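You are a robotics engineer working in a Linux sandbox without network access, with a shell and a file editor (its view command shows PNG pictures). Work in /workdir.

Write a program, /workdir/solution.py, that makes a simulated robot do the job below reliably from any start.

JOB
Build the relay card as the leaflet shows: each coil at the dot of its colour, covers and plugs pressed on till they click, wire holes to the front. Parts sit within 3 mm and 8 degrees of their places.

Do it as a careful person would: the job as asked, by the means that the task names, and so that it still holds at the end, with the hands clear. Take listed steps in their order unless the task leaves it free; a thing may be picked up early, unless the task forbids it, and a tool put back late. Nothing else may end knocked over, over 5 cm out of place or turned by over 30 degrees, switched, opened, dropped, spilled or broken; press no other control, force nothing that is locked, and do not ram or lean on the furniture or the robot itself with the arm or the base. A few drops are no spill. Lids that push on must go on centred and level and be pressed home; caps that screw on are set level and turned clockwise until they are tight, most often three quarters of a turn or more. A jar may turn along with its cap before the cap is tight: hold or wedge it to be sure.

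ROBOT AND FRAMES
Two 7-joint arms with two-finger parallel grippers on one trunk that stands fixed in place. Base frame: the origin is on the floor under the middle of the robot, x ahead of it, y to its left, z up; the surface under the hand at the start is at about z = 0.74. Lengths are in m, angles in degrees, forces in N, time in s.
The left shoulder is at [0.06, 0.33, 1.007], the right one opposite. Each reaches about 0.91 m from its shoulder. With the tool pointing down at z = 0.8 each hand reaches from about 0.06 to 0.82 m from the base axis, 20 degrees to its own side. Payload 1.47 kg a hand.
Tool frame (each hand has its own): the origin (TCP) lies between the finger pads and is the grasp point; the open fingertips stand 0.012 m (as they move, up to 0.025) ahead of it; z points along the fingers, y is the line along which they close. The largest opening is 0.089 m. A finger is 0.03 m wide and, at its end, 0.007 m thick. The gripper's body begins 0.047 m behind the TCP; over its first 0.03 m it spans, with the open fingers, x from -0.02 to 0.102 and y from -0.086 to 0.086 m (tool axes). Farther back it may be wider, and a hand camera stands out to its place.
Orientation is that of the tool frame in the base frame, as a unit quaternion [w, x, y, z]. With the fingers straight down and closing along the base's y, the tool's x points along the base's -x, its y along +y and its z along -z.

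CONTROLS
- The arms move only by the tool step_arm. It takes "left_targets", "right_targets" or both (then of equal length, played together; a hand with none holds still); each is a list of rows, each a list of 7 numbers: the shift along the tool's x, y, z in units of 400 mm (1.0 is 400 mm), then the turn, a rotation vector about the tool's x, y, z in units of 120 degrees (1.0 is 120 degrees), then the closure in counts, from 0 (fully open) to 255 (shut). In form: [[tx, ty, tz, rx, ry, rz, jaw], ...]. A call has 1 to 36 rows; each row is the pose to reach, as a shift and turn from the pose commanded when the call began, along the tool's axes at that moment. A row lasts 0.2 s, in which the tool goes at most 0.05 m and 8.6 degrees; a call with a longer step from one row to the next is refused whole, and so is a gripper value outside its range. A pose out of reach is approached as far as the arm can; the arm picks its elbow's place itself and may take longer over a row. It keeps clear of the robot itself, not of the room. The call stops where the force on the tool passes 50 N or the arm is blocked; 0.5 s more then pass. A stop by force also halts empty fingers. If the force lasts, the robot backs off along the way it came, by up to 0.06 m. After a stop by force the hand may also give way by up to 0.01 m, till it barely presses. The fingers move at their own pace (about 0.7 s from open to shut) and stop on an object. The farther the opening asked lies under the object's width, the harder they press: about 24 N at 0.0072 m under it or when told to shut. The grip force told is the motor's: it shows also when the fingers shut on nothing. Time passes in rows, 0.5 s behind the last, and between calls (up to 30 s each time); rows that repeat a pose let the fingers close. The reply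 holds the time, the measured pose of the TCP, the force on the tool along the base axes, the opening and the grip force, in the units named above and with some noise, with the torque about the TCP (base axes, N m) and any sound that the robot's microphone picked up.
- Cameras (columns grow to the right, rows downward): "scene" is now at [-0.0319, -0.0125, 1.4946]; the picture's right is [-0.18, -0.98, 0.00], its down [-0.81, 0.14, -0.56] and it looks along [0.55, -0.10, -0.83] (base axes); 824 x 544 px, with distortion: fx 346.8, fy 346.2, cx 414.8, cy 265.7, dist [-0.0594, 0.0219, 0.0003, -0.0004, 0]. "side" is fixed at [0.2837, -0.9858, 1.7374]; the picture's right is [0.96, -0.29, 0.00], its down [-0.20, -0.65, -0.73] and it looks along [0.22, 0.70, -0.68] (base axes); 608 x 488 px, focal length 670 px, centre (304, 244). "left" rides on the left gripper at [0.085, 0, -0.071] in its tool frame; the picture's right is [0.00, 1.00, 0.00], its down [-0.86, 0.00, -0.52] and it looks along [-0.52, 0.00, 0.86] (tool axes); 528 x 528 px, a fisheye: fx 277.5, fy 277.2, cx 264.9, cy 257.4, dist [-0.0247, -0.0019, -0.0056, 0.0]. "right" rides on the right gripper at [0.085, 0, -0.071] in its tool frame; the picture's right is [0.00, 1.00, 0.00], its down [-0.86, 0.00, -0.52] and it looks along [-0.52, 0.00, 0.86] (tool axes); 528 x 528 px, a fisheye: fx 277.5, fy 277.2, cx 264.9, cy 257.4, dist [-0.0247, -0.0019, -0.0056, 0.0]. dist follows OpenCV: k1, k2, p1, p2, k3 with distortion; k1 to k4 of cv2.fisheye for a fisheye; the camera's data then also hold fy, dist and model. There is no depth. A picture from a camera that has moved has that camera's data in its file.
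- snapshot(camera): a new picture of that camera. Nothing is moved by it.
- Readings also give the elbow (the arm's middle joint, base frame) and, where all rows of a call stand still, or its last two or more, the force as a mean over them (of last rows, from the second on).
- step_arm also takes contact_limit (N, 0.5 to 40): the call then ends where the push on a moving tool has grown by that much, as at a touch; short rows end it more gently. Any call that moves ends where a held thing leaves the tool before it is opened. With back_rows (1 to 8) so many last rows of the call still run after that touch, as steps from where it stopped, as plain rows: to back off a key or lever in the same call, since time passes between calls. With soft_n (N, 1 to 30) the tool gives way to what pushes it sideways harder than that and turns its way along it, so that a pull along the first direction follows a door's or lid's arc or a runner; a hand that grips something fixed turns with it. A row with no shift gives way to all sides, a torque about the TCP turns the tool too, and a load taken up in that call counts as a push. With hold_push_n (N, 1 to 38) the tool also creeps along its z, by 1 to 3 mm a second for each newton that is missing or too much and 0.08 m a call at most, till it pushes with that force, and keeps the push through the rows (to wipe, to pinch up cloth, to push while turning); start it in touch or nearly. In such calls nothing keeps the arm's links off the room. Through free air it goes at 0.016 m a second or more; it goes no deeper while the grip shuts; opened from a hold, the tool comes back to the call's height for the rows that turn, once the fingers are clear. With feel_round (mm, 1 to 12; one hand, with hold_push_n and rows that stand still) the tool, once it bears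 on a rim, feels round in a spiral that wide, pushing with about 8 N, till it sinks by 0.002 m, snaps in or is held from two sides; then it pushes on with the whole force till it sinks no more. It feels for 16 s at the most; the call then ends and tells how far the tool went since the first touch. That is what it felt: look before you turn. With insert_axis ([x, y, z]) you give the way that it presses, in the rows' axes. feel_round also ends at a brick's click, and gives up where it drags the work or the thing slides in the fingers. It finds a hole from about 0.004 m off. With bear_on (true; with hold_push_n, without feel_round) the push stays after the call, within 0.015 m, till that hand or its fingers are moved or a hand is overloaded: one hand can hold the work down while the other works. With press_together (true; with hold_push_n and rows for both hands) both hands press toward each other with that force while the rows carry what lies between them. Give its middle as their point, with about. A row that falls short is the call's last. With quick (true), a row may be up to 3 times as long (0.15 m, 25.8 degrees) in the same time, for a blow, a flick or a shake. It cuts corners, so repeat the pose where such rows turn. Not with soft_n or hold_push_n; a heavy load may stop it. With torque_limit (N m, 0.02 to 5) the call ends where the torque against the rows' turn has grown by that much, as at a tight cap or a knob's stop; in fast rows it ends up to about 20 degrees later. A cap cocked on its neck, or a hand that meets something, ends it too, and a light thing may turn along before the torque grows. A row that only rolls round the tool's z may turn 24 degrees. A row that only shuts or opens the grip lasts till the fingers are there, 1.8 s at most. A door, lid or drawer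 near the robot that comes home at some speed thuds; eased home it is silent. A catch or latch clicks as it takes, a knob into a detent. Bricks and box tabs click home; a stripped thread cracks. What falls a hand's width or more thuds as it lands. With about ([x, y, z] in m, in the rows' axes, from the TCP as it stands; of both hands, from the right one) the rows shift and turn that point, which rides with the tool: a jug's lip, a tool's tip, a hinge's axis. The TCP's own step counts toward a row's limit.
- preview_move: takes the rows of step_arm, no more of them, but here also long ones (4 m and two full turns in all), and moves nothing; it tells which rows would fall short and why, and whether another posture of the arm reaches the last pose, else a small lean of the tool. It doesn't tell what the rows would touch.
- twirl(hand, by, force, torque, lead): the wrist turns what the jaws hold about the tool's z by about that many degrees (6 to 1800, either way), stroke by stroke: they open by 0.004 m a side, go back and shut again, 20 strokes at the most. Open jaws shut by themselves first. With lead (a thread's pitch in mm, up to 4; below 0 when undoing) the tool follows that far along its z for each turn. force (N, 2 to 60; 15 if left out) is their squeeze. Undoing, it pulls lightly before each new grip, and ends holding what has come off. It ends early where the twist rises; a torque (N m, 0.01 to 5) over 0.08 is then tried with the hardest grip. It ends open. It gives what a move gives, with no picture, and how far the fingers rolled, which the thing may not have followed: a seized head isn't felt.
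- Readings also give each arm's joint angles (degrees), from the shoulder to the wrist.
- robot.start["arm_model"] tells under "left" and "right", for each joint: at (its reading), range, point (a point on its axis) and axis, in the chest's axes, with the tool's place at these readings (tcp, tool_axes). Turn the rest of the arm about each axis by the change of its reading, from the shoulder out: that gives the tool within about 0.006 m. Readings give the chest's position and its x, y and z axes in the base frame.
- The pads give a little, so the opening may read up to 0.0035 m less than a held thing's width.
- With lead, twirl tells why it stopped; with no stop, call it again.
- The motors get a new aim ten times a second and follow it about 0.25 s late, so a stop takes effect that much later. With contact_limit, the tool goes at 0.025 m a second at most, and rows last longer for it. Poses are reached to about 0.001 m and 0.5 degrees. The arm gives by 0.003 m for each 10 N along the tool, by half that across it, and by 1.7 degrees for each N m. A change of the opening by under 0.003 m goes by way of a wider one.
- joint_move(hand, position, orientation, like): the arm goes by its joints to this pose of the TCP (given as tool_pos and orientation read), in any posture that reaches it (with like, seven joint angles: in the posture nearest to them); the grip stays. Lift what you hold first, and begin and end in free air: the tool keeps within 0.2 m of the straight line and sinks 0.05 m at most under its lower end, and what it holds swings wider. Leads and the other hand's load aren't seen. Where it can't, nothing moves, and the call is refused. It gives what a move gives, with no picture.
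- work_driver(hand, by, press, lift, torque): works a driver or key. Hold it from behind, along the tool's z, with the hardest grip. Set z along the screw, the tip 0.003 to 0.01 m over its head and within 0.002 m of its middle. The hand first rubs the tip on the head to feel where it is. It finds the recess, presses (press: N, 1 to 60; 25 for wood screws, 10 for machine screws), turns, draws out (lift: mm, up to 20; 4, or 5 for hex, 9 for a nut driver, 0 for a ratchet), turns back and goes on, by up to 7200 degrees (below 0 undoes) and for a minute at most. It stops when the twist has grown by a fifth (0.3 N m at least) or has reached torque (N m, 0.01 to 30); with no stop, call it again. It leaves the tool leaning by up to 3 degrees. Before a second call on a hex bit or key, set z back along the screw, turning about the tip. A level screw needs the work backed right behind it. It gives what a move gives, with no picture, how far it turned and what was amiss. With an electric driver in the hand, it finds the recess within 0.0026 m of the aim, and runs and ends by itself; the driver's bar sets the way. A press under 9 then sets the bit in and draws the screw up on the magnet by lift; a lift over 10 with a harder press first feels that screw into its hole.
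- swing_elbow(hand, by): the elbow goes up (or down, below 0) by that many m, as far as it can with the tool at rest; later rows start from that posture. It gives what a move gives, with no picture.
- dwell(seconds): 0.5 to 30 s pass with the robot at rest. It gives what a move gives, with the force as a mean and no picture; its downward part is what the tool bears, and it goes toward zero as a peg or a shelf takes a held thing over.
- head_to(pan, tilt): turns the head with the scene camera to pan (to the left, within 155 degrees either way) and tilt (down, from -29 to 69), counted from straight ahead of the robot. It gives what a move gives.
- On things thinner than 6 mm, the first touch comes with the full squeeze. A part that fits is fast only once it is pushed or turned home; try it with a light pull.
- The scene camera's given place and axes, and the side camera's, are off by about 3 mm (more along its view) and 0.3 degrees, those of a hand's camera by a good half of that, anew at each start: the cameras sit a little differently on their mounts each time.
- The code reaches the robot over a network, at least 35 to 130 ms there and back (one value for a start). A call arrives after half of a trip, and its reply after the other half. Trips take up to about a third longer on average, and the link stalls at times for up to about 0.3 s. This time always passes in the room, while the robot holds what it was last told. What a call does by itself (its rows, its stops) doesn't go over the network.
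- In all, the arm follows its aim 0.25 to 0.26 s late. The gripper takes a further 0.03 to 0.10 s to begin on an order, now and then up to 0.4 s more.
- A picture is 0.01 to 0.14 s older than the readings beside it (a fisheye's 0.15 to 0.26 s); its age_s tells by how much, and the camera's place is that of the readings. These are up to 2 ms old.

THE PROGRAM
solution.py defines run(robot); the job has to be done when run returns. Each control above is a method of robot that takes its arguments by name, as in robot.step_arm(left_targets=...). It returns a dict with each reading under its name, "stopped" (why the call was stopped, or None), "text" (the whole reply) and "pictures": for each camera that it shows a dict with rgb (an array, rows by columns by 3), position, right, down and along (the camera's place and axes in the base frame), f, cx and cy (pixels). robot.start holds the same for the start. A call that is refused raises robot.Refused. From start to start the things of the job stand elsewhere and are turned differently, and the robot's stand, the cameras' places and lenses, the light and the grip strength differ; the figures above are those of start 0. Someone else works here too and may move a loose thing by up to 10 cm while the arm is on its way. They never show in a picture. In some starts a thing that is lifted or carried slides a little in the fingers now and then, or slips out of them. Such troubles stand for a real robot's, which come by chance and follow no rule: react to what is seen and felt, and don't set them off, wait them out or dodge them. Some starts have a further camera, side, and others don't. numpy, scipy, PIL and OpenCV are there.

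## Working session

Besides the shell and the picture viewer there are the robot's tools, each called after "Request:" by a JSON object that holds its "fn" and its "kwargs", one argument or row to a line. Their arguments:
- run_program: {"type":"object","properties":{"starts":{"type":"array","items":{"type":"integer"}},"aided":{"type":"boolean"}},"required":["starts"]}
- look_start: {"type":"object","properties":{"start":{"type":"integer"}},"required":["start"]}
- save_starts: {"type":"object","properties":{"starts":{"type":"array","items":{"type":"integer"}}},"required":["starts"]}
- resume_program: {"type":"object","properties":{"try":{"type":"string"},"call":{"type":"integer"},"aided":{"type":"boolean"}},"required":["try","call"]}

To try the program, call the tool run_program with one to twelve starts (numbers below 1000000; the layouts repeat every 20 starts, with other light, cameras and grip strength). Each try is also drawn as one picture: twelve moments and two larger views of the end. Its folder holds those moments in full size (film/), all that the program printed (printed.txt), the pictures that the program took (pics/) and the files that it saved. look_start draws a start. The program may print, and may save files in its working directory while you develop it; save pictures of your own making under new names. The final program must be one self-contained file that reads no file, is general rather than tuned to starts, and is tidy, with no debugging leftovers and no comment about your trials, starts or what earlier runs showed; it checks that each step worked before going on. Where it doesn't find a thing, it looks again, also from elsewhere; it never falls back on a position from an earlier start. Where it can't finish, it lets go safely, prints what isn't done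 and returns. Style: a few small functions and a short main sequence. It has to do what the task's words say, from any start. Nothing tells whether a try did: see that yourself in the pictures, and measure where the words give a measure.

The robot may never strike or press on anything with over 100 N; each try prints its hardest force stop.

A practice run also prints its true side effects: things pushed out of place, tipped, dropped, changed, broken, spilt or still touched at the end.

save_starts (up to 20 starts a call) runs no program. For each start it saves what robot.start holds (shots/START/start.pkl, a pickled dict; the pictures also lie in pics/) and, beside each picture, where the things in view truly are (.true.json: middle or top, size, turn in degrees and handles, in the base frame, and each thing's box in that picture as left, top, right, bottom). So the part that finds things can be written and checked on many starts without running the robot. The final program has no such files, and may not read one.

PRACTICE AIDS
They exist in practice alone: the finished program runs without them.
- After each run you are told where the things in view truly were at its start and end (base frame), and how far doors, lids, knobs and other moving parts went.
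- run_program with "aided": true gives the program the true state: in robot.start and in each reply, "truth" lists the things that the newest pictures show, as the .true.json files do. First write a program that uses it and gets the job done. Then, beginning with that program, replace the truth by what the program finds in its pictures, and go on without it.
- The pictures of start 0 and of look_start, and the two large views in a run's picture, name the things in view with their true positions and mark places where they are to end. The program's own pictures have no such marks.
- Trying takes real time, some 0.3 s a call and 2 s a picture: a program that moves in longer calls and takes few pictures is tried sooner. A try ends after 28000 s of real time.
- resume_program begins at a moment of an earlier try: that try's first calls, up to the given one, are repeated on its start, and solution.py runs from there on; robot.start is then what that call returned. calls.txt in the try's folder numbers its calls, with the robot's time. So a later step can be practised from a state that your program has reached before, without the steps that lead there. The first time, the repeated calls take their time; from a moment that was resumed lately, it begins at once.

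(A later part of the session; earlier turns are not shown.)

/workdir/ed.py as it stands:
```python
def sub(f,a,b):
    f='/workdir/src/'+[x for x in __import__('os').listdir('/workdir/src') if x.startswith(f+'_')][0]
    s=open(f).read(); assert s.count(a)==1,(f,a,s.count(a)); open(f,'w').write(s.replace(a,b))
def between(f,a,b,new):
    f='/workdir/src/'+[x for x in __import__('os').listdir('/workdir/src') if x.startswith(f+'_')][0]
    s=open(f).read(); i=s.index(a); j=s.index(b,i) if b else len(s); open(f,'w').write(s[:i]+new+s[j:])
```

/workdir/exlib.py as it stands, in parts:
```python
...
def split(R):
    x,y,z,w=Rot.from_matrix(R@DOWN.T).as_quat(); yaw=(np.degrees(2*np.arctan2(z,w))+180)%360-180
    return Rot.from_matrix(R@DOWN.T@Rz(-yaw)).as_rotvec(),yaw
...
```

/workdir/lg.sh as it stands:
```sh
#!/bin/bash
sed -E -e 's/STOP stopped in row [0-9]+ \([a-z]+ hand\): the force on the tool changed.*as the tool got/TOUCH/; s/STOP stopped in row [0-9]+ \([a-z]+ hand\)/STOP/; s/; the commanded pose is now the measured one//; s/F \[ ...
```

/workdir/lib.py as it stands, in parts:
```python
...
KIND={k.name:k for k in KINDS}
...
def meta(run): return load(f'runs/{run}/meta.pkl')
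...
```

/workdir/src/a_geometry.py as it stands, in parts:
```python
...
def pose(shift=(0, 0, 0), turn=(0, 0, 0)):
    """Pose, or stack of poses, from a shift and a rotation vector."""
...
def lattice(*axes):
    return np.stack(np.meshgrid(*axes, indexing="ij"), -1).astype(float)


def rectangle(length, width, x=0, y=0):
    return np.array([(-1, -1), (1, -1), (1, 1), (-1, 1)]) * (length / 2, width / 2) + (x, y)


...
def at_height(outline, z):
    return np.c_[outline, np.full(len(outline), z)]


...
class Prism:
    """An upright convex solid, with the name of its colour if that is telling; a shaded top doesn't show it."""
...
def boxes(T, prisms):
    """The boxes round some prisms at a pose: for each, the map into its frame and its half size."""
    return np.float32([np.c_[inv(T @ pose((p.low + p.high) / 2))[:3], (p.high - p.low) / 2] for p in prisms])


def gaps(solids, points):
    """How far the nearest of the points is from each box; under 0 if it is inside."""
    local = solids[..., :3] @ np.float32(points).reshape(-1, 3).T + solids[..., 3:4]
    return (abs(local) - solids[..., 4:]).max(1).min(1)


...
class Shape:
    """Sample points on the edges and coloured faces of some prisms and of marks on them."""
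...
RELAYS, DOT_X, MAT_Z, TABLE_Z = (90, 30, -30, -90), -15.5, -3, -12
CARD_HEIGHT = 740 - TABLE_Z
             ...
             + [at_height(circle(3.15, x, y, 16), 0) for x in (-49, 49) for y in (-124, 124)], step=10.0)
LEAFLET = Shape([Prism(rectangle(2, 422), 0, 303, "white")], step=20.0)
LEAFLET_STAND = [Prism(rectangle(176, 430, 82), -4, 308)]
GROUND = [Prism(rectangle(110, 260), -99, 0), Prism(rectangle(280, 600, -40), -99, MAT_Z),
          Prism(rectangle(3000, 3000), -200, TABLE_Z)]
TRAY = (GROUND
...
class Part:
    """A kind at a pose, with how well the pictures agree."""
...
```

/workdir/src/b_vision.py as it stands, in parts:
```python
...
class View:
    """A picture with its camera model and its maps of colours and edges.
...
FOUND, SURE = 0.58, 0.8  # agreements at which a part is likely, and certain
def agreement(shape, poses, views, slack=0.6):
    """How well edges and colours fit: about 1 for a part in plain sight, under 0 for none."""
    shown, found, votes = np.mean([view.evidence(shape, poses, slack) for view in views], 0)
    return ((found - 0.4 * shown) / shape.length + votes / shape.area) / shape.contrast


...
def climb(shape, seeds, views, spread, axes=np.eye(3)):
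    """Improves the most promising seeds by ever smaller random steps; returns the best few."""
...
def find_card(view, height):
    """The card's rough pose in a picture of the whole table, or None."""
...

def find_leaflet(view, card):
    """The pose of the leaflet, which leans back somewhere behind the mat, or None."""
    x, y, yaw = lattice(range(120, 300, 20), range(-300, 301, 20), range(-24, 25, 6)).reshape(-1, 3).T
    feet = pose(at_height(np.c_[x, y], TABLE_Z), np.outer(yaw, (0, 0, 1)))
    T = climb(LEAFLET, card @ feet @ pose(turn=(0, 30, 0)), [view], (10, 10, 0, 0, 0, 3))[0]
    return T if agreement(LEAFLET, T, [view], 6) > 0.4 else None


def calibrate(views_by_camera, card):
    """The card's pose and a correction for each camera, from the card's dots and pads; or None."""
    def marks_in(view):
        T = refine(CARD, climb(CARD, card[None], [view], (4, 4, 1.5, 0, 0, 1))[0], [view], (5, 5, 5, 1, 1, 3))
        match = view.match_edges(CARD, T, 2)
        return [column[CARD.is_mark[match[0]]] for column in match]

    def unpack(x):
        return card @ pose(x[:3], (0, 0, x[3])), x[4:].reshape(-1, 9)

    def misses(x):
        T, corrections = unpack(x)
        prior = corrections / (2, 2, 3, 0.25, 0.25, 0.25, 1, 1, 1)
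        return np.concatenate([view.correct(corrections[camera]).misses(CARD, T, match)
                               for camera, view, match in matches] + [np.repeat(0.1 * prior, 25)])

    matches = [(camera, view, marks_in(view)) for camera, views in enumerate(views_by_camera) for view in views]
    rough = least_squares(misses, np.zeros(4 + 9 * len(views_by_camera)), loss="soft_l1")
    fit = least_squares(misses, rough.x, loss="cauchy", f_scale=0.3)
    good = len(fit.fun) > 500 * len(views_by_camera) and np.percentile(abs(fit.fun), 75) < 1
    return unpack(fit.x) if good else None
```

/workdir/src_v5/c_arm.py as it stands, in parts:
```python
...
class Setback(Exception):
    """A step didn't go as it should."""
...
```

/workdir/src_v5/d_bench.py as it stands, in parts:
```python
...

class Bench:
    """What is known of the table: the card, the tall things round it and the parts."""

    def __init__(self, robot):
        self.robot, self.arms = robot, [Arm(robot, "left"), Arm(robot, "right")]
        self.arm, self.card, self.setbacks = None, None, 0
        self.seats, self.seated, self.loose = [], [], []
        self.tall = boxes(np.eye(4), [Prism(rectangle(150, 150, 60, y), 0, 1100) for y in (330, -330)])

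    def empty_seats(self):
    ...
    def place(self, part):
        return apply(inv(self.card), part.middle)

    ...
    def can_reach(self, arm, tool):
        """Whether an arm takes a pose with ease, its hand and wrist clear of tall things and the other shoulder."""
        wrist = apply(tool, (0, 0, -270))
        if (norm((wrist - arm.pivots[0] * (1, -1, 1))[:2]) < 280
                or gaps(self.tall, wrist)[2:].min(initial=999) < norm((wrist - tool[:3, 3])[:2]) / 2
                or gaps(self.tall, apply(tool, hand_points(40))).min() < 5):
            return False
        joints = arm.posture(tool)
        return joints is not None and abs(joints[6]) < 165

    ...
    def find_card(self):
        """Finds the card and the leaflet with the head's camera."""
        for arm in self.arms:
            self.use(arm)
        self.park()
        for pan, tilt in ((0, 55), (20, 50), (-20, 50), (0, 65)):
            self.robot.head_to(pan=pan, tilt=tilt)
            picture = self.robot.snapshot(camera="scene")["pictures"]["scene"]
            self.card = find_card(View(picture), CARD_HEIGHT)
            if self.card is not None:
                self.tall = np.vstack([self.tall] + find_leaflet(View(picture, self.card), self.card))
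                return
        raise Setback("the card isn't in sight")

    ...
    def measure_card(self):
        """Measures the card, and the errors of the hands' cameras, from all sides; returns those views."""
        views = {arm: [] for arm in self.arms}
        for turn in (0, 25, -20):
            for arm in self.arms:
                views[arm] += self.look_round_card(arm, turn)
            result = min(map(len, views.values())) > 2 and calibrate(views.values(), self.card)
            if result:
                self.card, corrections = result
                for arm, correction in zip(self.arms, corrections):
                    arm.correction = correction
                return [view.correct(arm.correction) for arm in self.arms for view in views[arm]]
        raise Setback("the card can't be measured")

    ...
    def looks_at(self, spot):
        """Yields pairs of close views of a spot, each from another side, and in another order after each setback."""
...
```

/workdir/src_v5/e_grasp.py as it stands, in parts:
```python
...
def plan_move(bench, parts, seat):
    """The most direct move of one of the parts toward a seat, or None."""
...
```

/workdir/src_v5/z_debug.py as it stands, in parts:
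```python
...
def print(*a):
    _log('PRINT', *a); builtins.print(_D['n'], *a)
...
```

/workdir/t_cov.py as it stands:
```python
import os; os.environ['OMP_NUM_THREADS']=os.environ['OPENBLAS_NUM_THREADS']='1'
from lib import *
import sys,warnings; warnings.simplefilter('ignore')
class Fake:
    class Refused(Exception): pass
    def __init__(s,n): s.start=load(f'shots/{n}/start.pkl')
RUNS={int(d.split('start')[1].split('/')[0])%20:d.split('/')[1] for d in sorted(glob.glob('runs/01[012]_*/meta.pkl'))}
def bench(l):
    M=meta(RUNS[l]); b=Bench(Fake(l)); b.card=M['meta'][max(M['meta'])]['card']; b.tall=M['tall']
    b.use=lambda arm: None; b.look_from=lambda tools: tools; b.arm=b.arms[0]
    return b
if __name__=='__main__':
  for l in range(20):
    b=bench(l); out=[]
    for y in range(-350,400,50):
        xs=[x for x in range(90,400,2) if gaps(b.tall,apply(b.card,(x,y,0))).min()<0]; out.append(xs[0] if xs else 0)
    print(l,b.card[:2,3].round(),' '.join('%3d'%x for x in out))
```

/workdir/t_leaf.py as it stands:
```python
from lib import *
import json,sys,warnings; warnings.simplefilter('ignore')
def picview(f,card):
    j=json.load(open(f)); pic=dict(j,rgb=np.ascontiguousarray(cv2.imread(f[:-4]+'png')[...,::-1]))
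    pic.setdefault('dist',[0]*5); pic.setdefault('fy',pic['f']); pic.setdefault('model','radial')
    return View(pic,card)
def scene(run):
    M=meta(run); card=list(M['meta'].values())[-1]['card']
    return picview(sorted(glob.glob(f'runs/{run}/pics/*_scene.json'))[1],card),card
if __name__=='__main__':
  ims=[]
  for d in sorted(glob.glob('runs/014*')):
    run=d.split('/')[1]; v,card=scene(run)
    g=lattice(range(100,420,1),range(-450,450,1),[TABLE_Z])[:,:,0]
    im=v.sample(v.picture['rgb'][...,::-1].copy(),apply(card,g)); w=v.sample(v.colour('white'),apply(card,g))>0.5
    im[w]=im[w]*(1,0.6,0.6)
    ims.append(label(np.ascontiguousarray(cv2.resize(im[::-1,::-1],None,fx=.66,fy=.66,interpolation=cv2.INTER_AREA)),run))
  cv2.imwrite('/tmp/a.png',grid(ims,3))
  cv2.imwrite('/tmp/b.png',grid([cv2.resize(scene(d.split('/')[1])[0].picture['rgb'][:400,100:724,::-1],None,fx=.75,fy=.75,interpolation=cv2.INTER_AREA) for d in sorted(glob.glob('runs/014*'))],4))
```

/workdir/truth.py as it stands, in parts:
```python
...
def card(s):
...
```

```bash
cd /workdir && cat > t_leaf3.py <<'E'
from t_leaf2 import *
import collections
R=collections.defaultdict(list)
shapes=[LEAFLET, Shape([Prism(rectangle(2, 422), 0, 303, "white")], [np.roll(at_height(rectangle(404, 258, 0, 138), -1), 1, 1)], step=20.0)]
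for d in sorted(glob.glob('runs/0[01][0-9]_*/meta.pkl')):
    run=d.split('/')[1]
    try: v,card=scene(run)
    except Exception as e: continue
    rough=find_card(View(v.picture),CARD_HEIGHT); out=[]
    x, y, yw = lattice(range(120, 300, 20), range(-300, 301, 20), range(-24, 25, 6)).reshape(-1, 3).T
    feet = pose(at_height(np.c_[x, y], TABLE_Z), np.outer(yw, (0, 0, 1)))
    for L in shapes:
        T = climb(L, rough @ feet @ pose(turn=(0, 30, 0)), [v], (10, 10, 0, 0, 0, 3))[0]
        out.append('%6.1f %6.1f %5.1f %.2f'%(*eul(inv(rough)@T)[[0,1,3]],agreement(L,T,[v],6)[0]))
        T = climb(L, pose(lattice((-10,-5,0,5),(0,),(0,)).reshape(-1,3))@T, [v], (4, 4, 0, 0, 0, 1))[0]
        out.append('%6.1f %6.1f %5.1f %.2f'%(*eul(inv(rough)@T)[[0,1,3]],agreement(L,T,[v],6)[0]))
    R[int(run.split('start')[1])%20].append(run+' '*(13-len(run))+' | '.join(out))
for l in sorted(R):
    for s in R[l]: print('%2d'%l,s)
E
python t_leaf3.py
```

```text
 0 005_start0    179.3 -100.3  11.7 1.27 |  179.3 -100.4  11.7 1.28 |  179.7 -100.8  11.9 1.36 |  179.7 -100.7  11.9 1.36
 0 007_start0    176.3 -101.5  11.5 1.24 |  177.7 -100.6  11.1 1.25 |  179.9 -100.2  11.7 1.34 |  179.6 -100.3  11.6 1.35
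 0 010_start40   176.7  -98.5  12.3 1.30 |  176.6  -98.4  12.3 1.30 |  177.1  -98.9  12.5 1.47 |  177.1  -98.9  12.5 1.47
 0 014_start100  175.4 -100.0  12.0 1.25 |  175.5 -100.2  12.1 1.26 |  175.7 -100.3  12.1 1.43 |  176.6  -98.1  11.6 1.46
 1 007_start1    170.4   62.2  -8.3 1.35 |  171.1   62.1  -8.1 1.36 |  171.5   62.5  -8.5 1.56 |  171.6   62.2  -8.5 1.56
 1 011_start61   168.7   64.1  -9.0 1.33 |  168.8   64.1  -9.0 1.33 |  170.2   64.0  -9.0 1.47 |  169.3   63.8  -8.8 1.47
 2 012_start82   167.9  101.0  10.2 1.36 |  167.9  100.7  10.2 1.37 |  168.5   99.1  10.4 1.47 |  168.0  100.5  10.3 1.49
 2 014_start102  170.0   95.8  11.5 1.33 |  169.5   96.0  11.4 1.33 |  170.4   96.0  11.5 1.52 |  170.3   98.5  11.4 1.53
 3 011_start63   170.7  -86.4   1.0 1.31 |  170.6  -85.9   1.1 1.32 |  171.6  -87.1   1.0 1.51 |  171.8  -87.1   1.0 1.53
 4 009_start24   164.5 -103.7   7.2 1.31 |  164.8 -103.1   7.2 1.31 |  166.3 -103.5   7.3 1.51 |  166.7 -103.2   7.1 1.53
 4 011_start64   163.2 -103.2   7.7 1.31 |  163.2 -103.2   7.7 1.31 |  164.5 -101.8   7.1 1.48 |  164.1 -101.9   7.2 1.48
 5 011_start65   184.3  -80.3   1.0 1.31 |  184.4  -80.2   1.0 1.33 |  184.4  -80.0   0.9 1.50 |  184.6  -80.0   0.9 1.50
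 6 012_start86   163.8   52.7   5.3 1.31 |  165.3   52.8   5.4 1.34 |  165.8   52.8   5.3 1.55 |  165.7   53.0   5.3 1.55
 6 014_start106  157.9   52.3   4.4 1.42 |  157.9   52.2   4.5 1.42 |  159.8   51.5   4.8 1.62 |  159.9   51.5   4.8 1.63
 7 010_start47   170.5  -41.9  -1.7 1.38 |  170.4  -41.7  -1.8 1.39 |  170.6  -41.3  -1.6 1.59 |  170.6  -41.9  -1.7 1.58
 8 007_start8    163.4 -121.7   8.6 1.26 |  163.3 -121.7   8.6 1.26 |  162.2 -119.3   8.3 1.42 |  162.6 -119.9   8.4 1.44
 8 010_start48   157.1 -120.9   9.7 1.23 |  157.1 -120.9   9.7 1.23 |  160.3 -117.7   9.3 1.46 |  160.0 -117.5   9.4 1.46
 8 014_start108  162.1 -120.7   9.5 1.28 |  162.5 -120.1   9.4 1.29 |  163.2 -121.1   9.5 1.47 |  163.1 -121.1   9.5 1.47
 9 009_start29   171.4   67.2   3.1 1.31 |  172.5   66.9   3.4 1.32 |  173.5   67.8   3.4 1.50 |  173.5   67.8   3.4 1.50
 9 011_start69   168.2   67.6   3.1 1.41 |  168.4   67.5   3.1 1.41 |  169.4   67.8   2.8 1.51 |  170.3   67.8   2.8 1.53
10 012_start90   184.5   91.9 -10.4 1.41 |  184.5   92.0 -10.4 1.42 |  185.7   92.0 -10.7 1.56 |  185.3   92.2 -10.7 1.56
10 014_start110  183.7   91.1 -10.3 1.43 |  183.7   91.1 -10.2 1.43 |  185.5   90.9 -10.2 1.55 |  185.4   90.9 -10.2 1.55
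11 005_start11   151.0  110.7  -0.4 1.40 |  150.8  110.6  -0.4 1.40 |  151.8  110.9  -0.5 1.58 |  151.4  111.0  -0.6 1.58
11 012_start91   152.1  112.5  -1.0 1.36 |  151.9  111.2  -0.5 1.39 |  153.6  112.0  -0.6 1.59 |  153.6  112.3  -0.7 1.60
11 014_start111  149.2  111.4  -0.5 1.39 |  148.9  112.0  -0.7 1.39 |  150.9  112.8  -0.6 1.53 |  151.4  111.0   0.2 1.54
12 009_start32   166.1   44.8  -9.7 1.33 |  166.1   44.8  -9.7 1.33 |  167.3   46.1  -9.6 1.49 |  166.7   46.1  -9.7 1.50
12 011_start72   166.5   46.5  -9.7 1.28 |  166.5   46.5  -9.7 1.28 |  166.5   48.1  -9.7 1.30 |  166.6   48.0  -9.7 1.30
13 009_start33   162.7   44.5   2.4 1.37 |  162.5   44.6   2.3 1.37 |  163.4   43.7   2.9 1.53 |  163.2   43.1   2.8 1.53
13 012_start93   174.6   39.5   2.0 1.34 |  175.7   39.9   1.7 1.34 |  171.0   47.3   0.8 1.54 |  170.9   48.0   0.8 1.54
13 014_start113  165.2   42.1   2.8 1.37 |  165.2   42.2   2.8 1.37 |  165.3   42.6   2.9 1.54 |  165.2   42.6   2.9 1.54
14 012_start94   182.0   21.3   1.8 1.28 |  182.0   21.3   1.7 1.28 |  183.4   20.5   1.8 1.49 |  184.2   20.2   2.0 1.52
14 014_start114  181.0   22.5   1.9 1.35 |  180.9   22.6   1.8 1.35 |  182.1   21.9   2.3 1.53 |  182.0   21.9   2.3 1.53
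15 005_start15   167.8  -61.6 -11.3 1.43 |  167.8  -61.5 -11.2 1.43 |  168.6  -61.8 -10.5 1.46 |  168.7  -61.8 -10.5 1.46
15 010_start55   168.6  -58.7 -11.9 1.34 |  167.0  -60.9 -11.4 1.37 |  168.0  -61.2 -11.3 1.54 |  167.8  -61.1 -11.3 1.55
16 009_start36   152.0 -121.7   5.3 1.25 |  152.0 -121.5   5.2 1.25 |  144.1 -127.9   4.8 1.32 |  144.1 -127.8   4.7 1.32
16 012_start96   136.0 -126.7   5.5 1.25 |  136.0 -126.7   5.5 1.25 |  137.3 -125.6   4.7 1.46 |  137.2 -125.5   4.6 1.47
16 014_start116  136.8 -129.1   3.7 1.25 |  136.8 -129.1   3.7 1.25 |  139.8 -129.1   3.3 1.45 |  139.1 -129.4   3.6 1.45
17 012_start97   176.8    0.7   1.4 1.30 |  177.0    0.7   1.5 1.30 |  180.0    4.5  -0.1 1.45 |  180.5    4.3  -0.0 1.46
17 014_start117  176.3    0.8   0.9 1.36 |  177.1    0.8   1.0 1.39 |  176.9    0.7   1.1 1.54 |  177.3    0.7   1.1 1.57
18 010_start58   150.2    6.4   4.5 1.37 |  150.6    6.4   4.3 1.39 |  150.7    6.7   4.2 1.55 |  150.6    6.4   4.2 1.55
18 014_start118  155.8   12.6   4.1 1.27 |  156.1   12.7   4.0 1.31 |  156.0   12.3   3.9 1.47 |  156.0   12.3   3.9 1.47
19 009_start39   163.3  -90.1  -3.7 1.28 |  155.6  -90.0  -3.5 1.24 |  156.6  -90.8  -3.7 1.46 |  156.7  -91.1  -3.8 1.46
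19 010_start59   152.5  -91.7  -2.9 1.32 |  152.9  -90.7  -3.4 1.35 |  153.7  -92.4  -3.1 1.58 |  154.2  -92.3  -3.2 1.58
19 014_start119  153.6  -91.9  -3.3 1.31 |  154.0  -92.7  -3.2 1.32 |  154.4  -93.0  -3.3 1.51 |  154.3  -93.0  -3.3 1.51
```

```bash
cd /workdir && python - <<'E'
from ed import *
between('b','def find_leaflet','def calibrate','''def find_leaflet(view, card):
    """The pose, in the card's frame, of the leaflet that leans back somewhere behind it; or None."""
    x, y, yaw = lattice(range(120, 400, 20), range(-400, 401, 20), range(-30, 31, 6)).reshape(-1, 3).T
    seeds = card @ pose(at_height(np.c_[x, y], TABLE_Z), np.outer(yaw, (0, 0, 1))) @ pose(turn=(0, 30, 0))
    T = climb(LEAFLET, seeds, [view], (10, 10, 0, 0, 0, 3))[0]
    return inv(card) @ T if agreement(LEAFLET, T, [view], 6) > SURE else None


''')
between('a','LEAFLET = ','GROUND = [','''LEAFLET = Shape([Prism(rectangle(2, 422), 0, 303, "white")],
                [np.roll(at_height(rectangle(404, 258, 0, 138), -1), 1, 1)], step=20.0, contrast=1.3)
LEAFLET_ROOM = [Prism(rectangle(176, 432, 82), -5, 308)]  # with its stand and a margin
''')
sub('d','''        self.arm, self.card, self.setbacks = None, None, 0
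        self.seats, self.seated, self.loose = [], [], []
        self.tall = boxes(np.eye(4), [Prism(rectangle(150, 150, 60, y), 0, 1100) for y in (330, -330)])
''','''        self.arm, self.card, self.leaflet, self.setbacks = None, None, None, 0
        self.seats, self.seated, self.loose, self.tall = [], [], [], SHOULDERS

    def set_card(self, card):
        self.card, self.tall = card, np.vstack([SHOULDERS, boxes(card @ self.leaflet, LEAFLET_ROOM)])
''')
sub('d','''class Bench:''','''SHOULDERS = boxes(np.eye(4), [Prism(rectangle(150, 150, 60, y), 0, 1100) for y in (330, -330)])


class Bench:''')
sub('d','''            self.card = find_card(View(picture), CARD_HEIGHT)
            if self.card is not None:
                self.tall = np.vstack([self.tall] + find_leaflet(View(picture, self.card), self.card))
                return
        raise Setback("the card isn't in sight")''','''            card = find_card(View(picture), CARD_HEIGHT)
            self.leaflet = None if card is None else find_leaflet(View(picture, card), card)
            if self.leaflet is not None:
                return self.set_card(card)
        raise Setback("the card and its leaflet aren't in sight")''')
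sub('d','''                self.card, corrections = result
''','''                card, corrections = result
                self.set_card(card)
''')
sub('d','''gaps(self.tall, wrist)[2:].min(initial=999) < norm((wrist - tool[:3, 3])[:2]) / 2''','''gaps(self.tall, wrist)[-1] < 65''')
E
sed -i 's/b.card=M\[.meta.\]\[max(M\[.meta.\])\]\[.card.\]; b.tall=M\[.tall.\]/v,card=scene(RUNS[l]); b.leaflet=find_leaflet(v,find_card(View(v.picture),CARD_HEIGHT)); b.set_card(card)/; s/^from lib import \*/from t_leaf import */' t_cov.py
cat > t_cov3.py <<'E'
from t_cov import *
rng=np.random.default_rng(int(sys.argv[2]))
for l in map(int,sys.argv[3:]):
    b=bench(l); k=KIND[sys.argv[1]]; seat=Part(k,b.card@pose(np.add(k.seat,(0,-90,0)))); print('layout',l,b.card[:2,3].round())
    F=b.card@b.leaflet@pose(turn=(0,-30,0))
    for x in (100,60,20,-20,-30,-45):
        row=''
        for y in (330,290,260,240,200,100,0,-100,-200,-240,-260,-290,-330):
            p=Part(k,F@pose((x,y,0),(0,0,rng.uniform(0,360)))); 
            if b.place(p)[0]<112 and abs(b.place(p)[1])<312: row+='  - '; continue
            b.loose=[p]
            if x>0 and abs(y)<220: row+=' ###'; continue
            n=len(list(itertools.islice(b.looks_at(p.middle),2))); m=plan_move(b,[p],seat)
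            row+=' %s%s '%(n or '.', '.' if not m else m.arm.name[0].upper() if m.final else m.arm.name[0])
        print('%4d'%x,row,flush=True)
E
nproc; (timeout 550 python t_cov3.py armature 0 13 0 > /tmp/c1.txt & timeout 550 python t_cov3.py armature 0 6 19 > /tmp/c2.txt; wait); cat /tmp/c1.txt /tmp/c2.txt
```

```text
2
layout 13 [441. -20.]
 100  2L  2L  2l  2l  ### ### ### ### ### 2r  2.  2R  2R 
  60  2L  2L  2l  2.  ### ### ### ### ### 2.  2r  2R  2R 
  20  2L  2L  2L  2.  ### ### ### ### ### 2r  2R  2R  2R 
 -20  2L  2L  2L  2L  2.  2.  2l  2.  2.  2R  2R  2R  2R 
 -30  2L  2L  2L  2L  2l  2L  2L  2R  2r  2R  2R  2R  2R 
 -45  2L  2L  2L  2L  2L  2L  2L  2R  2R  2R  2R  2R  2R 
layout 0 [541. -70.]
 100  2L  2l  2L  2l  ### ### ### ### ### 1.  1.  1r  .r 
  60  2L  2L  2l  2l  ### ### ### ### ### 2.  2.  2r  2r 
  20  2L  2L  2R  2.  ### ### ### ### ### 2.  2r  2R  2R 
 -20   -   -   -   -  2.  2.  2.  2r  2r  2R  2R  2R  2R 
 -30   -   -   -   -   -  2r  2R  2r  2R  2R  2R  2R  2R 
 -45   -   -   -   -   -   -  2R  2R  2R  2R  2R  2R  2R 
layout 6 [540.  30.]
 100  2L  2l  2l  2.  ### ### ### ### ### 2r  2.  2R  2r 
  60  2L  2L  2l  2.  ### ### ### ### ### 2.  2r  2R  2R 
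  20  2L  2L  2L  2.  ### ### ### ### ### 2.  2R  2R  2R 
 -20  2L  2L  2L  2L  2.  2.  2l  2.  2.  2R  2R  2R  2R 
 -30  2L  2L   -  2l  2l  2L  2L  2R  2r  2R  2R  2R  2R 
 -45  2L  2L   -   -   -   -  2L  2R  2R  2R  2R  2R  2R 
layout 19 [ 541. -120.]
 100  2l  2l  2.  2.  ### ### ### ### ### 2r  2r  2r  2R 
  60  2L  2.  2l  2.  ### ### ### ### ### 2r  2R  2R  2R 
  20  2L  2l  2l  2.  ### ### ### ### ### 2r  2R  2R  2R 
 -20  2L  2L  2L  2l  2l  2.  2.  2r  2r  2R  2R  2R  2R 
 -30  2l  2R  2L  2l  2L  2l  2R  2r   -  2R  2R  2R  2R 
 -45  2L  2L  2L  2L  2L  2R   -   -   -  2R  2R  2R  2R 
```

```bash
cd /workdir && for r in runs/00[579]_* runs/01[014]_*; do grep -H "^PRINT Setback" $r/log.txt | cut -d/ -f2- | sort | uniq -c; done 2>/dev/null; cat sm.sh
```

```text
      1 007_start0/log.txt:PRINT Setback: the left arm fell short.
      1 007_start0/log.txt:PRINT Setback: the plug is no longer where it was.
      1 007_start0/log.txt:PRINT Setback: the white coil is no longer where it was.
      1 007_start0/log.txt:PRINT Setback: there is no free way.
      1 007_start1/log.txt:PRINT Setback: the white coil is no longer where it was.
      5 007_start8/log.txt:PRINT Setback: a move was refused: it found no way there; nothing moved.
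      1 007_start8/log.txt:PRINT Setback: no purple coil is in sight.
      1 007_start8/log.txt:PRINT Setback: stopped (left hand): the held thing left the tool; the commanded pose is now the measured one.
      1 007_start8/log.txt:PRINT Setback: stopped (right hand): the held thing left the tool; the commanded pose is now the measured one.
      2 007_start8/log.txt:PRINT Setback: the plug is no longer where it was.
      1 007_start8/log.txt:PRINT Setback: the white coil is no longer where it was.
      3 007_start8/log.txt:PRINT Setback: there is no room to grip a plug.
      2 009_start24/log.txt:PRINT Setback: STRESS drop armature.
      1 009_start24/log.txt:PRINT Setback: STRESS drop cover.
      1 009_start24/log.txt:PRINT Setback: STRESS drop plug.
      1 009_start24/log.txt:PRINT Setback: STRESS drop purple coil.
      4 009_start24/log.txt:PRINT Setback: the cover is no longer where it was.
      1 009_start29/log.txt:PRINT Setback: STRESS drop purple coil.
     13 009_start29/log.txt:PRINT Setback: no purple coil is in sight.
      2 009_start32/log.txt:PRINT Setback: STRESS drop armature.
      1 009_start32/log.txt:PRINT Setback: STRESS drop purple coil.
      1 009_start32/log.txt:PRINT Setback: no armature is in sight.
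      1 009_start32/log.txt:PRINT Setback: the armature is no longer where it was.
      9 009_start32/log.txt:PRINT Setback: there is no room to grip the armature.
      1 009_start33/log.txt:PRINT Setback: STRESS drop purple coil.
     13 009_start33/log.txt:PRINT Setback: there is no room to grip the purple coil.
      2 009_start36/log.txt:PRINT Setback: STRESS drop armature.
      1 009_start36/log.txt:PRINT Setback: STRESS drop cover.
      1 009_start36/log.txt:PRINT Setback: STRESS drop purple coil.
      1 009_start36/log.txt:PRINT Setback: no cover is in sight.
      2 009_start36/log.txt:PRINT Setback: the cover is no longer where it was.
      1 009_start36/log.txt:PRINT Setback: the left arm fell short.
      6 009_start36/log.txt:PRINT Setback: there is no room to grip the cover.
      1 009_start39/log.txt:PRINT Setback: STRESS drop armature.
      1 009_start39/log.txt:PRINT Setback: STRESS drop white coil.
      7 009_start39/log.txt:PRINT Setback: a place is out of the camera's reach.
      1 009_start39/log.txt:PRINT Setback: stopped (left hand): the held thing left the tool; the commanded pose is now the measured one.
      1 009_start39/log.txt:PRINT Setback: stopped (right hand): the held thing left the tool; the commanded pose is now the measured one.
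      1 009_start39/log.txt:PRINT Setback: the armature is no longer where it was.
      2 009_start39/log.txt:PRINT Setback: the cover is no longer where it was.
      2 010_start40/log.txt:PRINT Setback: no armature is in sight.
      1 010_start40/log.txt:PRINT Setback: stopped (left hand): the held thing left the tool; the commanded pose is now the measured one.
      2 010_start40/log.txt:PRINT Setback: the armature is no longer where it was.
      1 010_start40/log.txt:PRINT Setback: the fingers didn't close on the armature.
      1 010_start47/log.txt:PRINT Setback: no armature is in sight.
      1 010_start47/log.txt:PRINT Setback: stopped (left hand): the held thing left the tool; the commanded pose is now the measured one.
      1 010_start47/log.txt:PRINT Setback: the armature is no longer where it was.
      1 010_start48/log.txt:PRINT Setback: stopped (right hand): the held thing left the tool; the commanded pose is now the measured one.
      1 010_start48/log.txt:PRINT Setback: stopped in row 1 (right hand): the held thing left the tool; the commanded pose is now the measured one.
      1 010_start55/log.txt:PRINT Setback: the armature is no longer where it was.
      1 010_start58/log.txt:PRINT Setback: something is in the way to the cover.
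      1 011_start63/log.txt:PRINT Setback: stopped (left hand): the held thing left the tool; the commanded pose is now the measured one.
      1 011_start64/log.txt:PRINT Setback: stopped (right hand): the held thing left the tool; the commanded pose is now the measured one.
      1 011_start64/log.txt:PRINT Setback: the cover is no longer where it was.
      2 011_start65/log.txt:PRINT Setback: stopped (left hand): the held thing left the tool; the commanded pose is now the measured one.
      1 011_start65/log.txt:PRINT Setback: stopped (right hand): the held thing left the tool; the commanded pose is now the measured one.
      1 011_start65/log.txt:PRINT Setback: stopped in row 1 (left hand): the held thing left the tool; the commanded pose is now the measured one.
      1 011_start65/log.txt:PRINT Setback: the plug is no longer where it was.
      2 011_start69/log.txt:PRINT Setback: stopped (left hand): the held thing left the tool; the commanded pose is now the measured one.
      1 011_start69/log.txt:PRINT Setback: the armature is no longer where it was.
      1 011_start72/log.txt:PRINT Setback: the cover is no longer where it was.
      1 014_start110/log.txt:PRINT Setback: the cover is no longer where it was.
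      1 014_start111/log.txt:PRINT Setback: something is in the way to the armature.
      1 014_start113/log.txt:PRINT Setback: the armature is no longer where it was.
      7 014_start113/log.txt:PRINT Setback: there is no room to grip the armature.
      1 014_start117/log.txt:PRINT Setback: the cover is no longer where it was.
#!/bin/bash
for r in "$@"; do echo -n "$r"; ./lg.sh $r | grep -E "^> sink|'feel'|^== |heard: snap|set_down|^PRINT Set" | sed -E 's/^== ([0-9]+) fill (.)[a-z]* ?(c?)[a-z]*\(.*/ |\2\3@\1/; s/> sink over//; s/.*feel.: ([0-9]).*touch: \[([^]]*)\](.*)/ F\1[\2]\3/; s/0\.00([0-9])([0-9])/\1.\2/g; s/.*TOUCH heard: snap/ */; s/ heard: snap/*/; s/> set_down.*/ DOWN/; s/PRINT Setback: (.{0,60}).*/ !!\1/; s/, /,/g' | tr -d '\n'; echo; tail -1 runs/$r/log.txt | cut -c1-60; done
```

```bash
cd /workdir && n=$(grep -n "something is in the way" runs/014_start111/log.txt | cut -d: -f1); sed -n "$((n-24)),$((n+75))p" runs/014_start111/log.txt | cut -c1-250
```

```text
> shows [v219] purple coil (13.2 -29.5 7.9|-0.5 -0.0 -0.0) 0.99 0.71 True
> shows [v219] white coil (14.3 -90.8 6.3|-0.7 -0.0 -0.0) 0.85 0.42 True
> fill -> None cpu5.2
== 219 fill  armature(14.3 30.0 28.5|-0.0 0.0 0.0)1.00
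> plan_move -> [armature(-95.9 224.3 -3.5|11.5 0.0 -0.0)1.03 left G[3.0 (-0.0 0.0 29.0|0.0 -0.0 0.0) w13.8 o20] (14.3 30.0 28.5|-0.0 0.0 0.0) True] cpu0.6
  220 403s l j (-40.4 229.6 81.2|90.5 0.0 -0.2) F [0.4 0.5 0.1] w26.2 g0 J[17, 9, -2, 130, 0, 41, -75] d2 
  221 404s l s (-40.6 229.5 81.1|90.5 0.0 -0.2) F [-0.1  0.  -0.1] w0.1 g18  
  222 snap left
  223 406s l j (-150.8 228.9 81.2|90.5 0.0 -0.2) F [0.4 0.7 0.2] w0.1 g18 J[20, -9, 0, 152, 0, 37, -70] d0 
  224 407s l s (-150.8 229.0 81.1|90.5 0.0 -0.2) F [ 0.1  0.  -0. ] w0.1 g18  
  225 snap left
> update [v222 v225] [armature(-95.5 224.6 -2.9|11.3 -0.0 0.0)1.12] n 16 cpu5.2
> plan_move -> [armature(-95.5 224.6 -2.9|11.3 -0.0 0.0)1.12 left G[3.0 (-0.0 0.0 29.0|0.0 -0.0 0.0) w13.8 o20] (14.3 30.0 28.5|-0.0 0.0 0.0) True] cpu0.4
  226 414s l s (-151.1 228.9 84.3|90.5 0.0 -0.2) F [-0.2  0.  -0.1] w0.1 g18  
  227 416s l j (-94.9 224.8 85.3|11.6 0.1 0.0) F [ 0.4 -1.3  0.1] w0.1 g18 J[22, 0, -5, 140, 0, 40, -151] d5 
  228 417s l s (-95.4 224.8 73.0|11.6 0.1 0.0) F [ 0.3  0.1 -0.2] w19.9 g0  
  229 snap left
> shows [v229] armature (-95.5 224.0 -2.8|11.6 -0.0 0.0) 1.07 0.51 True
  230 419s l s (-95.7 224.3 51.6|11.6 0.1 0.0) F [ 0.6 -0.4  0.2] w19.9 g0 {'cont': 4} 
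  231 422s l s (-95.2 223.8 29.6|11.6 0.2 0.0) F [-0.3  0.2  0.8] w19.9 g0 {'cont': 4} STOP stopped in row 8 (left hand): the force on the tool changed by as much as was asked; the commanded pose now lies on the row's line, as far along as the tool g
  232 422s l s (-95.2 223.8 29.6|11.6 0.1 0.0) F [-0.1 -0.   0.5] w19.9 g0  
  233 423s l s (-95.2 223.7 29.6|11.6 0.1 0.0) F [-0.1 -0.4  0.3] w19.9 g0  
  234 424s l s (-95.7 223.7 54.7|11.6 0.1 0.0) F [ 0.1  0.8 -0.1] w19.9 g0  
  235 426s l s (-95.7 224.3 77.2|11.6 0.1 0.0) F [-0.  -0.3  0.3] w19.9 g0  
PRINT Setback: something is in the way to the armature.
  236 snap left
> shows [v236] armature (8.8 92.6 30.7|-3.8 -0.0 -0.0) 0.87 0.29 True
  237 430s l j (9.2 144.5 81.6|-179.8 -0.1 -0.2) F [0.8 0.  0.2] w19.9 g0 J[24, 21, -2, 112, 1, 46, 22] d2 
  238 431s l s (9.1 144.5 81.6|-179.8 -0.1 -0.2) F [0.  0.1 0.1] w0.0 g19  
  239 snap left
  240 433s l j (9.9 35.0 81.2|-179.8 -0.1 -0.2) F [0.  0.8 0.3] w0.0 g19 J[32, 30, 1, 99, -1, 52, 33] d1 
  241 434s l s (9.8 35.1 81.2|-179.8 -0.1 -0.2) F [-0.1 -0.2  0. ] w0.0 g19  
  242 snap left
> shows [v239 v242] armature (13.5 91.2 28.7|-1.0 0.0 -0.0) 1.10 0.60 True
> shows [v239 v242] purple coil (13.3 30.4 8.0|0.4 0.0 0.0) 0.54 0.49 True
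> shows [v239 v242] purple coil (13.1 -29.4 7.9|1.7 0.0 -0.0) 0.69 0.52 True
  243 435s l j (9.0 -35.6 81.1|-179.8 -0.1 -0.2) F [ 1.   0.  -0.5] w0.0 g18 J[37, 38, 2, 86, -2, 56, 39] d2 
  244 436s l s (8.8 -35.4 81.3|-179.8 -0.1 0.0) F [-0.1 -0.   0.1] w0.0 g18  
  245 snap left
  246 438s l j (9.9 -145.1 81.0|-179.7 -0.1 -0.1) F [0.3 0.1 0.1] w0.0 g19 J[45, 56, 1, 54, -1, 70, 46] d1 
  247 439s l s (9.8 -145.0 81.1|-179.7 -0.1 0.0) F [-0.4 -0.   0.2] w0.0 g19  
  248 snap left
> shows [v245 v248] white coil (14.8 -89.4 8.1|0.2 0.0 -0.0) 0.70 0.53 True
  249 442s l j (39.2 55.1 124.2|90.5 -0.1 -0.2) F [-0.6  0.4  0.8] w0.0 g18 J[29, 29, 0, 92, 0, 58, -60] d0 
  250 444s l s (39.3 54.9 124.2|90.5 -0.1 -0.2) F [-0.1  0.2 -0.1] w0.0 g18  
  251 snap left
  252 445s l j (-131.2 55.6 123.6|90.4 0.1 0.1) F [-0.8  0.5  0. ] w0.0 g18 J[35, 4, 5, 128, 0, 48, -50] d5 
  253 446s l s (-130.6 54.9 124.0|90.4 0.1 0.1) F [ 0.  -0.2 -0.2] w0.0 g18  
  254 snap left
  255 449s l j (-130.5 193.6 123.9|90.4 0.1 0.1) F [0.1 1.2 0.2] w0.0 g19 J[26, -9, -2, 143, 0, 46, -66] d3 
  256 450s l s (-130.5 194.8 124.1|90.4 0.1 0.1) F [ 0.2  0.2 -0.1] w0.0 g19  
  257 snap left
  258 452s l j (40.0 195.1 123.7|90.4 0.1 0.2) F [ 0.2 -0.1  0.5] w0.0 g19 J[16, 20, 0, 107, 0, 54, -74] d0 
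  259 453s l s (39.5 195.0 123.9|90.4 0.1 0.1) F [0.1 0.  0.3] w0.0 g19  
  260 snap left
  261 455s l j (39.4 324.4 124.2|90.4 0.2 0.0) F [-0.5  0.1  0.4] w0.0 g18 J[2, 16, 0, 113, 0, 52, -87] d0 
  262 456s l s (39.7 324.8 124.3|90.4 0.1 0.1) F [ 0.2 -0.2  0.1] w0.0 g18  
  263 snap left
  264 458s l j (-130.7 325.3 124.0|90.5 0.2 0.0) F [-0.4  0.5  0.2] w0.0 g18 J[3, -15, 1, 149, 0, 46, -86] d1 
  265 459s l s (-130.3 325.3 124.0|90.4 0.1 0.1) F [-0.2  0.1 -0.2] w0.0 g19  
  266 snap left
  267 461s l j (-130.4 434.0 123.8|90.4 0.1 0.1) F [-1.  -0.3  0.4] w0.0 g19 J[-15, -13, 1, 147, 0, 46, -104] d1 
  268 463s l s (-130.5 435.1 124.1|90.4 0.1 0.1) F [0.  0.1 0. ] w0.0 g19  
  269 snap left
  270 465s l j (39.9 435.0 123.7|90.4 0.1 0.2) F [-0.5 -0.7  0.9] w0.0 g19 J[-12, 17, 3, 111, -1, 52, -98] d3 
  271 466s l s (39.5 435.1 124.0|90.4 0.1 0.1) F [-0.  0. -0.] w0.0 g19  
  272 snap left
> update [v251 v254 v257 v260 v263 v266 v269 v272] [armature(13.6 354.1 -11.4|-168.8 -0.0 -0.0)1.06 armature(-95.7 224.6 -2.6|10.6 -0.0 -0.0)1.03] n 16 cpu42.9
== 272 fill  armature(14.3 30.0 28.5|-0.0 0.0 0.0)1.00
> plan_move -> [armature(13.6 354.1 -11.4|-168.8 -0.0 -0.0)1.06 left G[0.0 (-0.0 0.0 29.0|0.0 -0.0 0.0) w13.8 o26] (14.3 30.0 28.5|-0.0 0.0 0.0) True] cpu0.0
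  273 499s l j (7.7 408.4 80.6|-179.5 -0.2 -0.1) F [-0.1 -0.3  0.5] w0.0 g18 J[-5, 15, -2, 122, 0, 44, -7] d2 
  274 500s l s (7.8 408.5 80.5|-179.6 -0.2 -0.1) F [-0.1  0.  -0.1] w0.0 g19  
  275 snap left
  276 501s l j (8.3 298.8 80.4|-179.6 -0.2 -0.2) F [ 1.2 -0.1  0. ] w0.0 g19 J[4, 15, 2, 122, -1, 44, 7] d2 
  277 502s l s (8.3 299.3 80.7|-179.6 -0.2 -0.1) F [-0.1 -0.  -0.2] w0.0 g18  
  278 snap left
> update [v275 v278] [armature(13.6 354.1 -11.7|-169.5 0.0 -0.0)1.11] n 16 cpu3.4
> plan_move -> [armature(13.6 354.1 -11.7|-169.5 0.0 -0.0)1.11 left G[0.0 (-0.0 0.0 29.0|0.0 -0.0 0.0) w13.8 o26] (14.3 30.0 28.5|-0.0 0.0 0.0) True] cpu0.0
  279 507s l j (14.1 354.2 76.6|-169.6 -0.2 -0.1) F [-0.4  0.1 -0.2] w0.0 g19 J[0, 16, -1, 121, 0, 43, 9] d1 
  280 508s l s (13.5 354.1 64.0|-169.3 0.2 0.0) F [-0.5  0.2 -0. ] w26.2 g0  
  281 snap left
> shows [v281] armature (13.5 354.2 -11.6|-169.5 -0.0 -0.0) 1.07 0.52 True
  282 510s l s (13.9 354.2 42.4|-169.3 0.3 0.0) F [-0.3 -0.6  0.3] w26.2 g0 {'cont': 4} 
  283 513s l s (13.5 354.1 17.7|-169.3 0.2 0.0) F [-0.3  0.2  0.1] w26.2 g0 {'cont': 4} 
  284 snap left
> shows [v284] armature (13.7 354.1 -11.4|-169.5 -0.0 -0.0) 1.04 0.37 True
  285 514s l s (13.6 354.2 17.9|-169.3 0.3 0.0) F [ 0.1  0.  -0. ] w14.2 g22  
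  286 516s l s (13.2 354.0 37.5|-169.3 0.2 0.0) F [ 0.3 -0.3 -0.4] w14.2 g22 {'cont': 12} 
> pick -> (0.1 -0.0 -29.3|-0.0 -0.3 -0.0) cpu0.3
  287 517s l s (13.7 353.9 92.1|-169.3 -0.0 0.0) F [-0.8  0.1 -1.4] w14.2 g23  
  288 521s l j (14.5 30.0 91.7|-0.2 0.3 0.1) F [-0.7 -0.2 -0.2] w14.2 g23 J[31, 30, 3, 96, -2, 54, -147] d3 
  289 522s l s (14.1 30.1 83.7|-0.0 0.3 0.1) F [ 0.2 -0.2 -0.1] w14.2 g22  
  290 524s l s (13.8 29.6 65.5|-0.0 0.3 0.1) F [-0.1 -0.4  0.2] w14.2 g23 {'cont': 4} STOP stopped in row 7 (left hand): the force on the tool changed by as much as was asked; the commanded pose now lies on the row's line, as far along as the tool go
> sink over 7.7
  291 532s l s (12.0 29.1 58.2|0.1 -0.6 -0.1) F [-1.6  0.3  5.1] w14.2 g23 {'hold': 6, 'feel': 3} STOP stopped in row 9 (left hand): it sank and bears again, or is held from two sides; the commanded pose is now the measured one the left tool went sin
  292 534s l s (12.0 29.1 58.2|0.1 -0.6 -0.1) F [-0.2  0.   0.2] w26.2 g0  
> insert -> home cpu0.1
  293 535s l s (12.0 29.1 58.2|0.1 -0.6 -0.1) F [-0.   0.1  0.4] w26.2 g0  
  294 536s l s (11.7 29.5 82.7|0.1 -0.6 -0.1) F [ 0.5  0.5 -0.4] w26.2 g0  
  295 537s l s (11.4 29.5 105.2|0.1 -0.6 -0.1) F [0.  0.  0.8] w26.2 g0  
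```

```bash
cd /workdir && grep -c "left the tool" runs/014*/log.txt | tr '\n' ' '; echo; for r in runs/014*; do echo -n "$r picks $(grep -c '^> pick' $r/log.txt) setdown $(grep -c '^> set_down' $r/log.txt) feel $(grep -c "'feel'" $r/log.txt) pop $(grep -c 'heard:.*pop' $r/log.txt) thud $(grep -c 'heard:.*thud' $r/log.txt) ins $(grep '^> insert' $r/log.txt | cut -d' ' -f4 | sort | uniq -c | tr -s ' \n' ' ') "; tail -1 $r/log.txt; done; grep -n -A12 "plan_move -> \[armature(-9[56]" runs/014_start111/log.txt | tail -16 | cut -c1-200
```

```text
runs/014_start100/log.txt:0 runs/014_start102/log.txt:0 runs/014_start106/log.txt:0 runs/014_start108/log.txt:0 runs/014_start110/log.txt:0 runs/014_start111/log.txt:0 runs/014_start113/log.txt:0 runs/014_start114/log.txt:0 runs/014_start116/log.txt:0 runs/014_start117/log.txt:0 runs/014_start118/log.txt:0 runs/014_start119/log.txt:0 
runs/014_start100 picks 16 setdown 0 feel 6 pop 0 thud 0 ins  16 home  real 1752 cpu 235 rss 243
runs/014_start102 picks 16 setdown 0 feel 5 pop 0 thud 0 ins  16 home  real 1856 cpu 256 rss 245
runs/014_start106 picks 17 setdown 1 feel 5 pop 0 thud 0 ins  16 home  real 1830 cpu 240 rss 246
runs/014_start108 picks 18 setdown 2 feel 6 pop 0 thud 0 ins  16 home  real 1958 cpu 301 rss 247
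runs/014_start110 picks 16 setdown 0 feel 6 pop 0 thud 0 ins  16 home  real 1957 cpu 275 rss 244
runs/014_start111 picks 16 setdown 0 feel 8 pop 0 thud 0 ins  16 home  real 2107 cpu 303 rss 248
runs/014_start113 picks 7 setdown 0 feel 2 pop 0 thud 0 ins  7 home  real 1684 cpu 268 rss 248
runs/014_start114 picks 17 setdown 1 feel 4 pop 0 thud 0 ins  16 home  real 1869 cpu 234 rss 245
runs/014_start116 picks 16 setdown 0 feel 6 pop 0 thud 0 ins  16 home  real 1779 cpu 216 rss 245
runs/014_start117 picks 16 setdown 0 feel 5 pop 0 thud 0 ins  16 home  real 1977 cpu 275 rss 250
runs/014_start118 picks 17 setdown 1 feel 4 pop 1 thud 0 ins  16 home  real 1881 cpu 249 rss 244
runs/014_start119 picks 16 setdown 0 feel 8 pop 0 thud 0 ins  16 home  real 1855 cpu 238 rss 245
411-  313 559s l s (-100.8 279.5 81.3|-179.7 0.0 0.1) F [-0.2  0.1 -0. ] w0.0 g18  
412-  314 snap left
413-> update [v311 v314] [armature(-95.5 224.8 -2.7|10.8 0.0 0.0)1.12] n 16 cpu6.2
414:> plan_move -> [armature(-95.5 224.8 -2.7|10.8 0.0 0.0)1.12 left G[3.0 (-0.0 0.0 29.0|0.0 -0.0 0.0) w13.8 o20] (14.3 -30.0 28.5|-0.0 0.0 0.0) True] cpu0.6
415-  315 567s l s (-100.2 279.2 85.5|-179.7 0.1 0.1) F [-0.3  0.7  0.1] w0.0 g18  
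416-  316 571s l j (-95.5 224.7 85.3|10.7 0.0 0.0) F [ 0.1 -0.2  0.7] w0.0 g18 J[24, 0, -6, 141, 0, 39, -152] d6 
417-  317 572s l s (-95.4 224.8 73.2|10.9 -0.0 -0.0) F [ 0.  -0.4 -0.1] w19.9 g0  
418-  318 snap left
419-> shows [v318] armature (-95.4 224.4 -2.6|11.2 -0.0 -0.0) 1.09 0.58 True
420-  319 575s l s (-95.8 224.5 52.1|11.4 0.0 0.0) F [ 0.3 -1.1  0.7] w19.9 g0 {'cont': 4} 
421-  320 577s l s (-95.5 225.0 29.2|11.4 0.0 0.0) F [-0.7  0.5  0. ] w19.9 g0 {'cont': 4} STOP stopped in row 8 (left hand): the force on the tool changed by as much as was asked; the commanded pose 
422-  321 snap left
423-> shows [v321] armature (-95.4 224.3 -2.7|11.4 -0.0 -0.0) 0.94 0.29 True
424-  322 578s l s (-95.6 225.0 29.2|11.4 0.0 0.0) F [0.1 0.1 0.2] w13.7 g23  
425-  323 580s l s (-95.7 224.5 48.8|11.4 -0.1 -0.0) F [-0.1  0.1 -0.9] w13.7 g23 {'cont': 12} 
426-> pick -> (0.1 -0.0 -31.9|-0.0 -0.0 -0.0) cpu0.4
```

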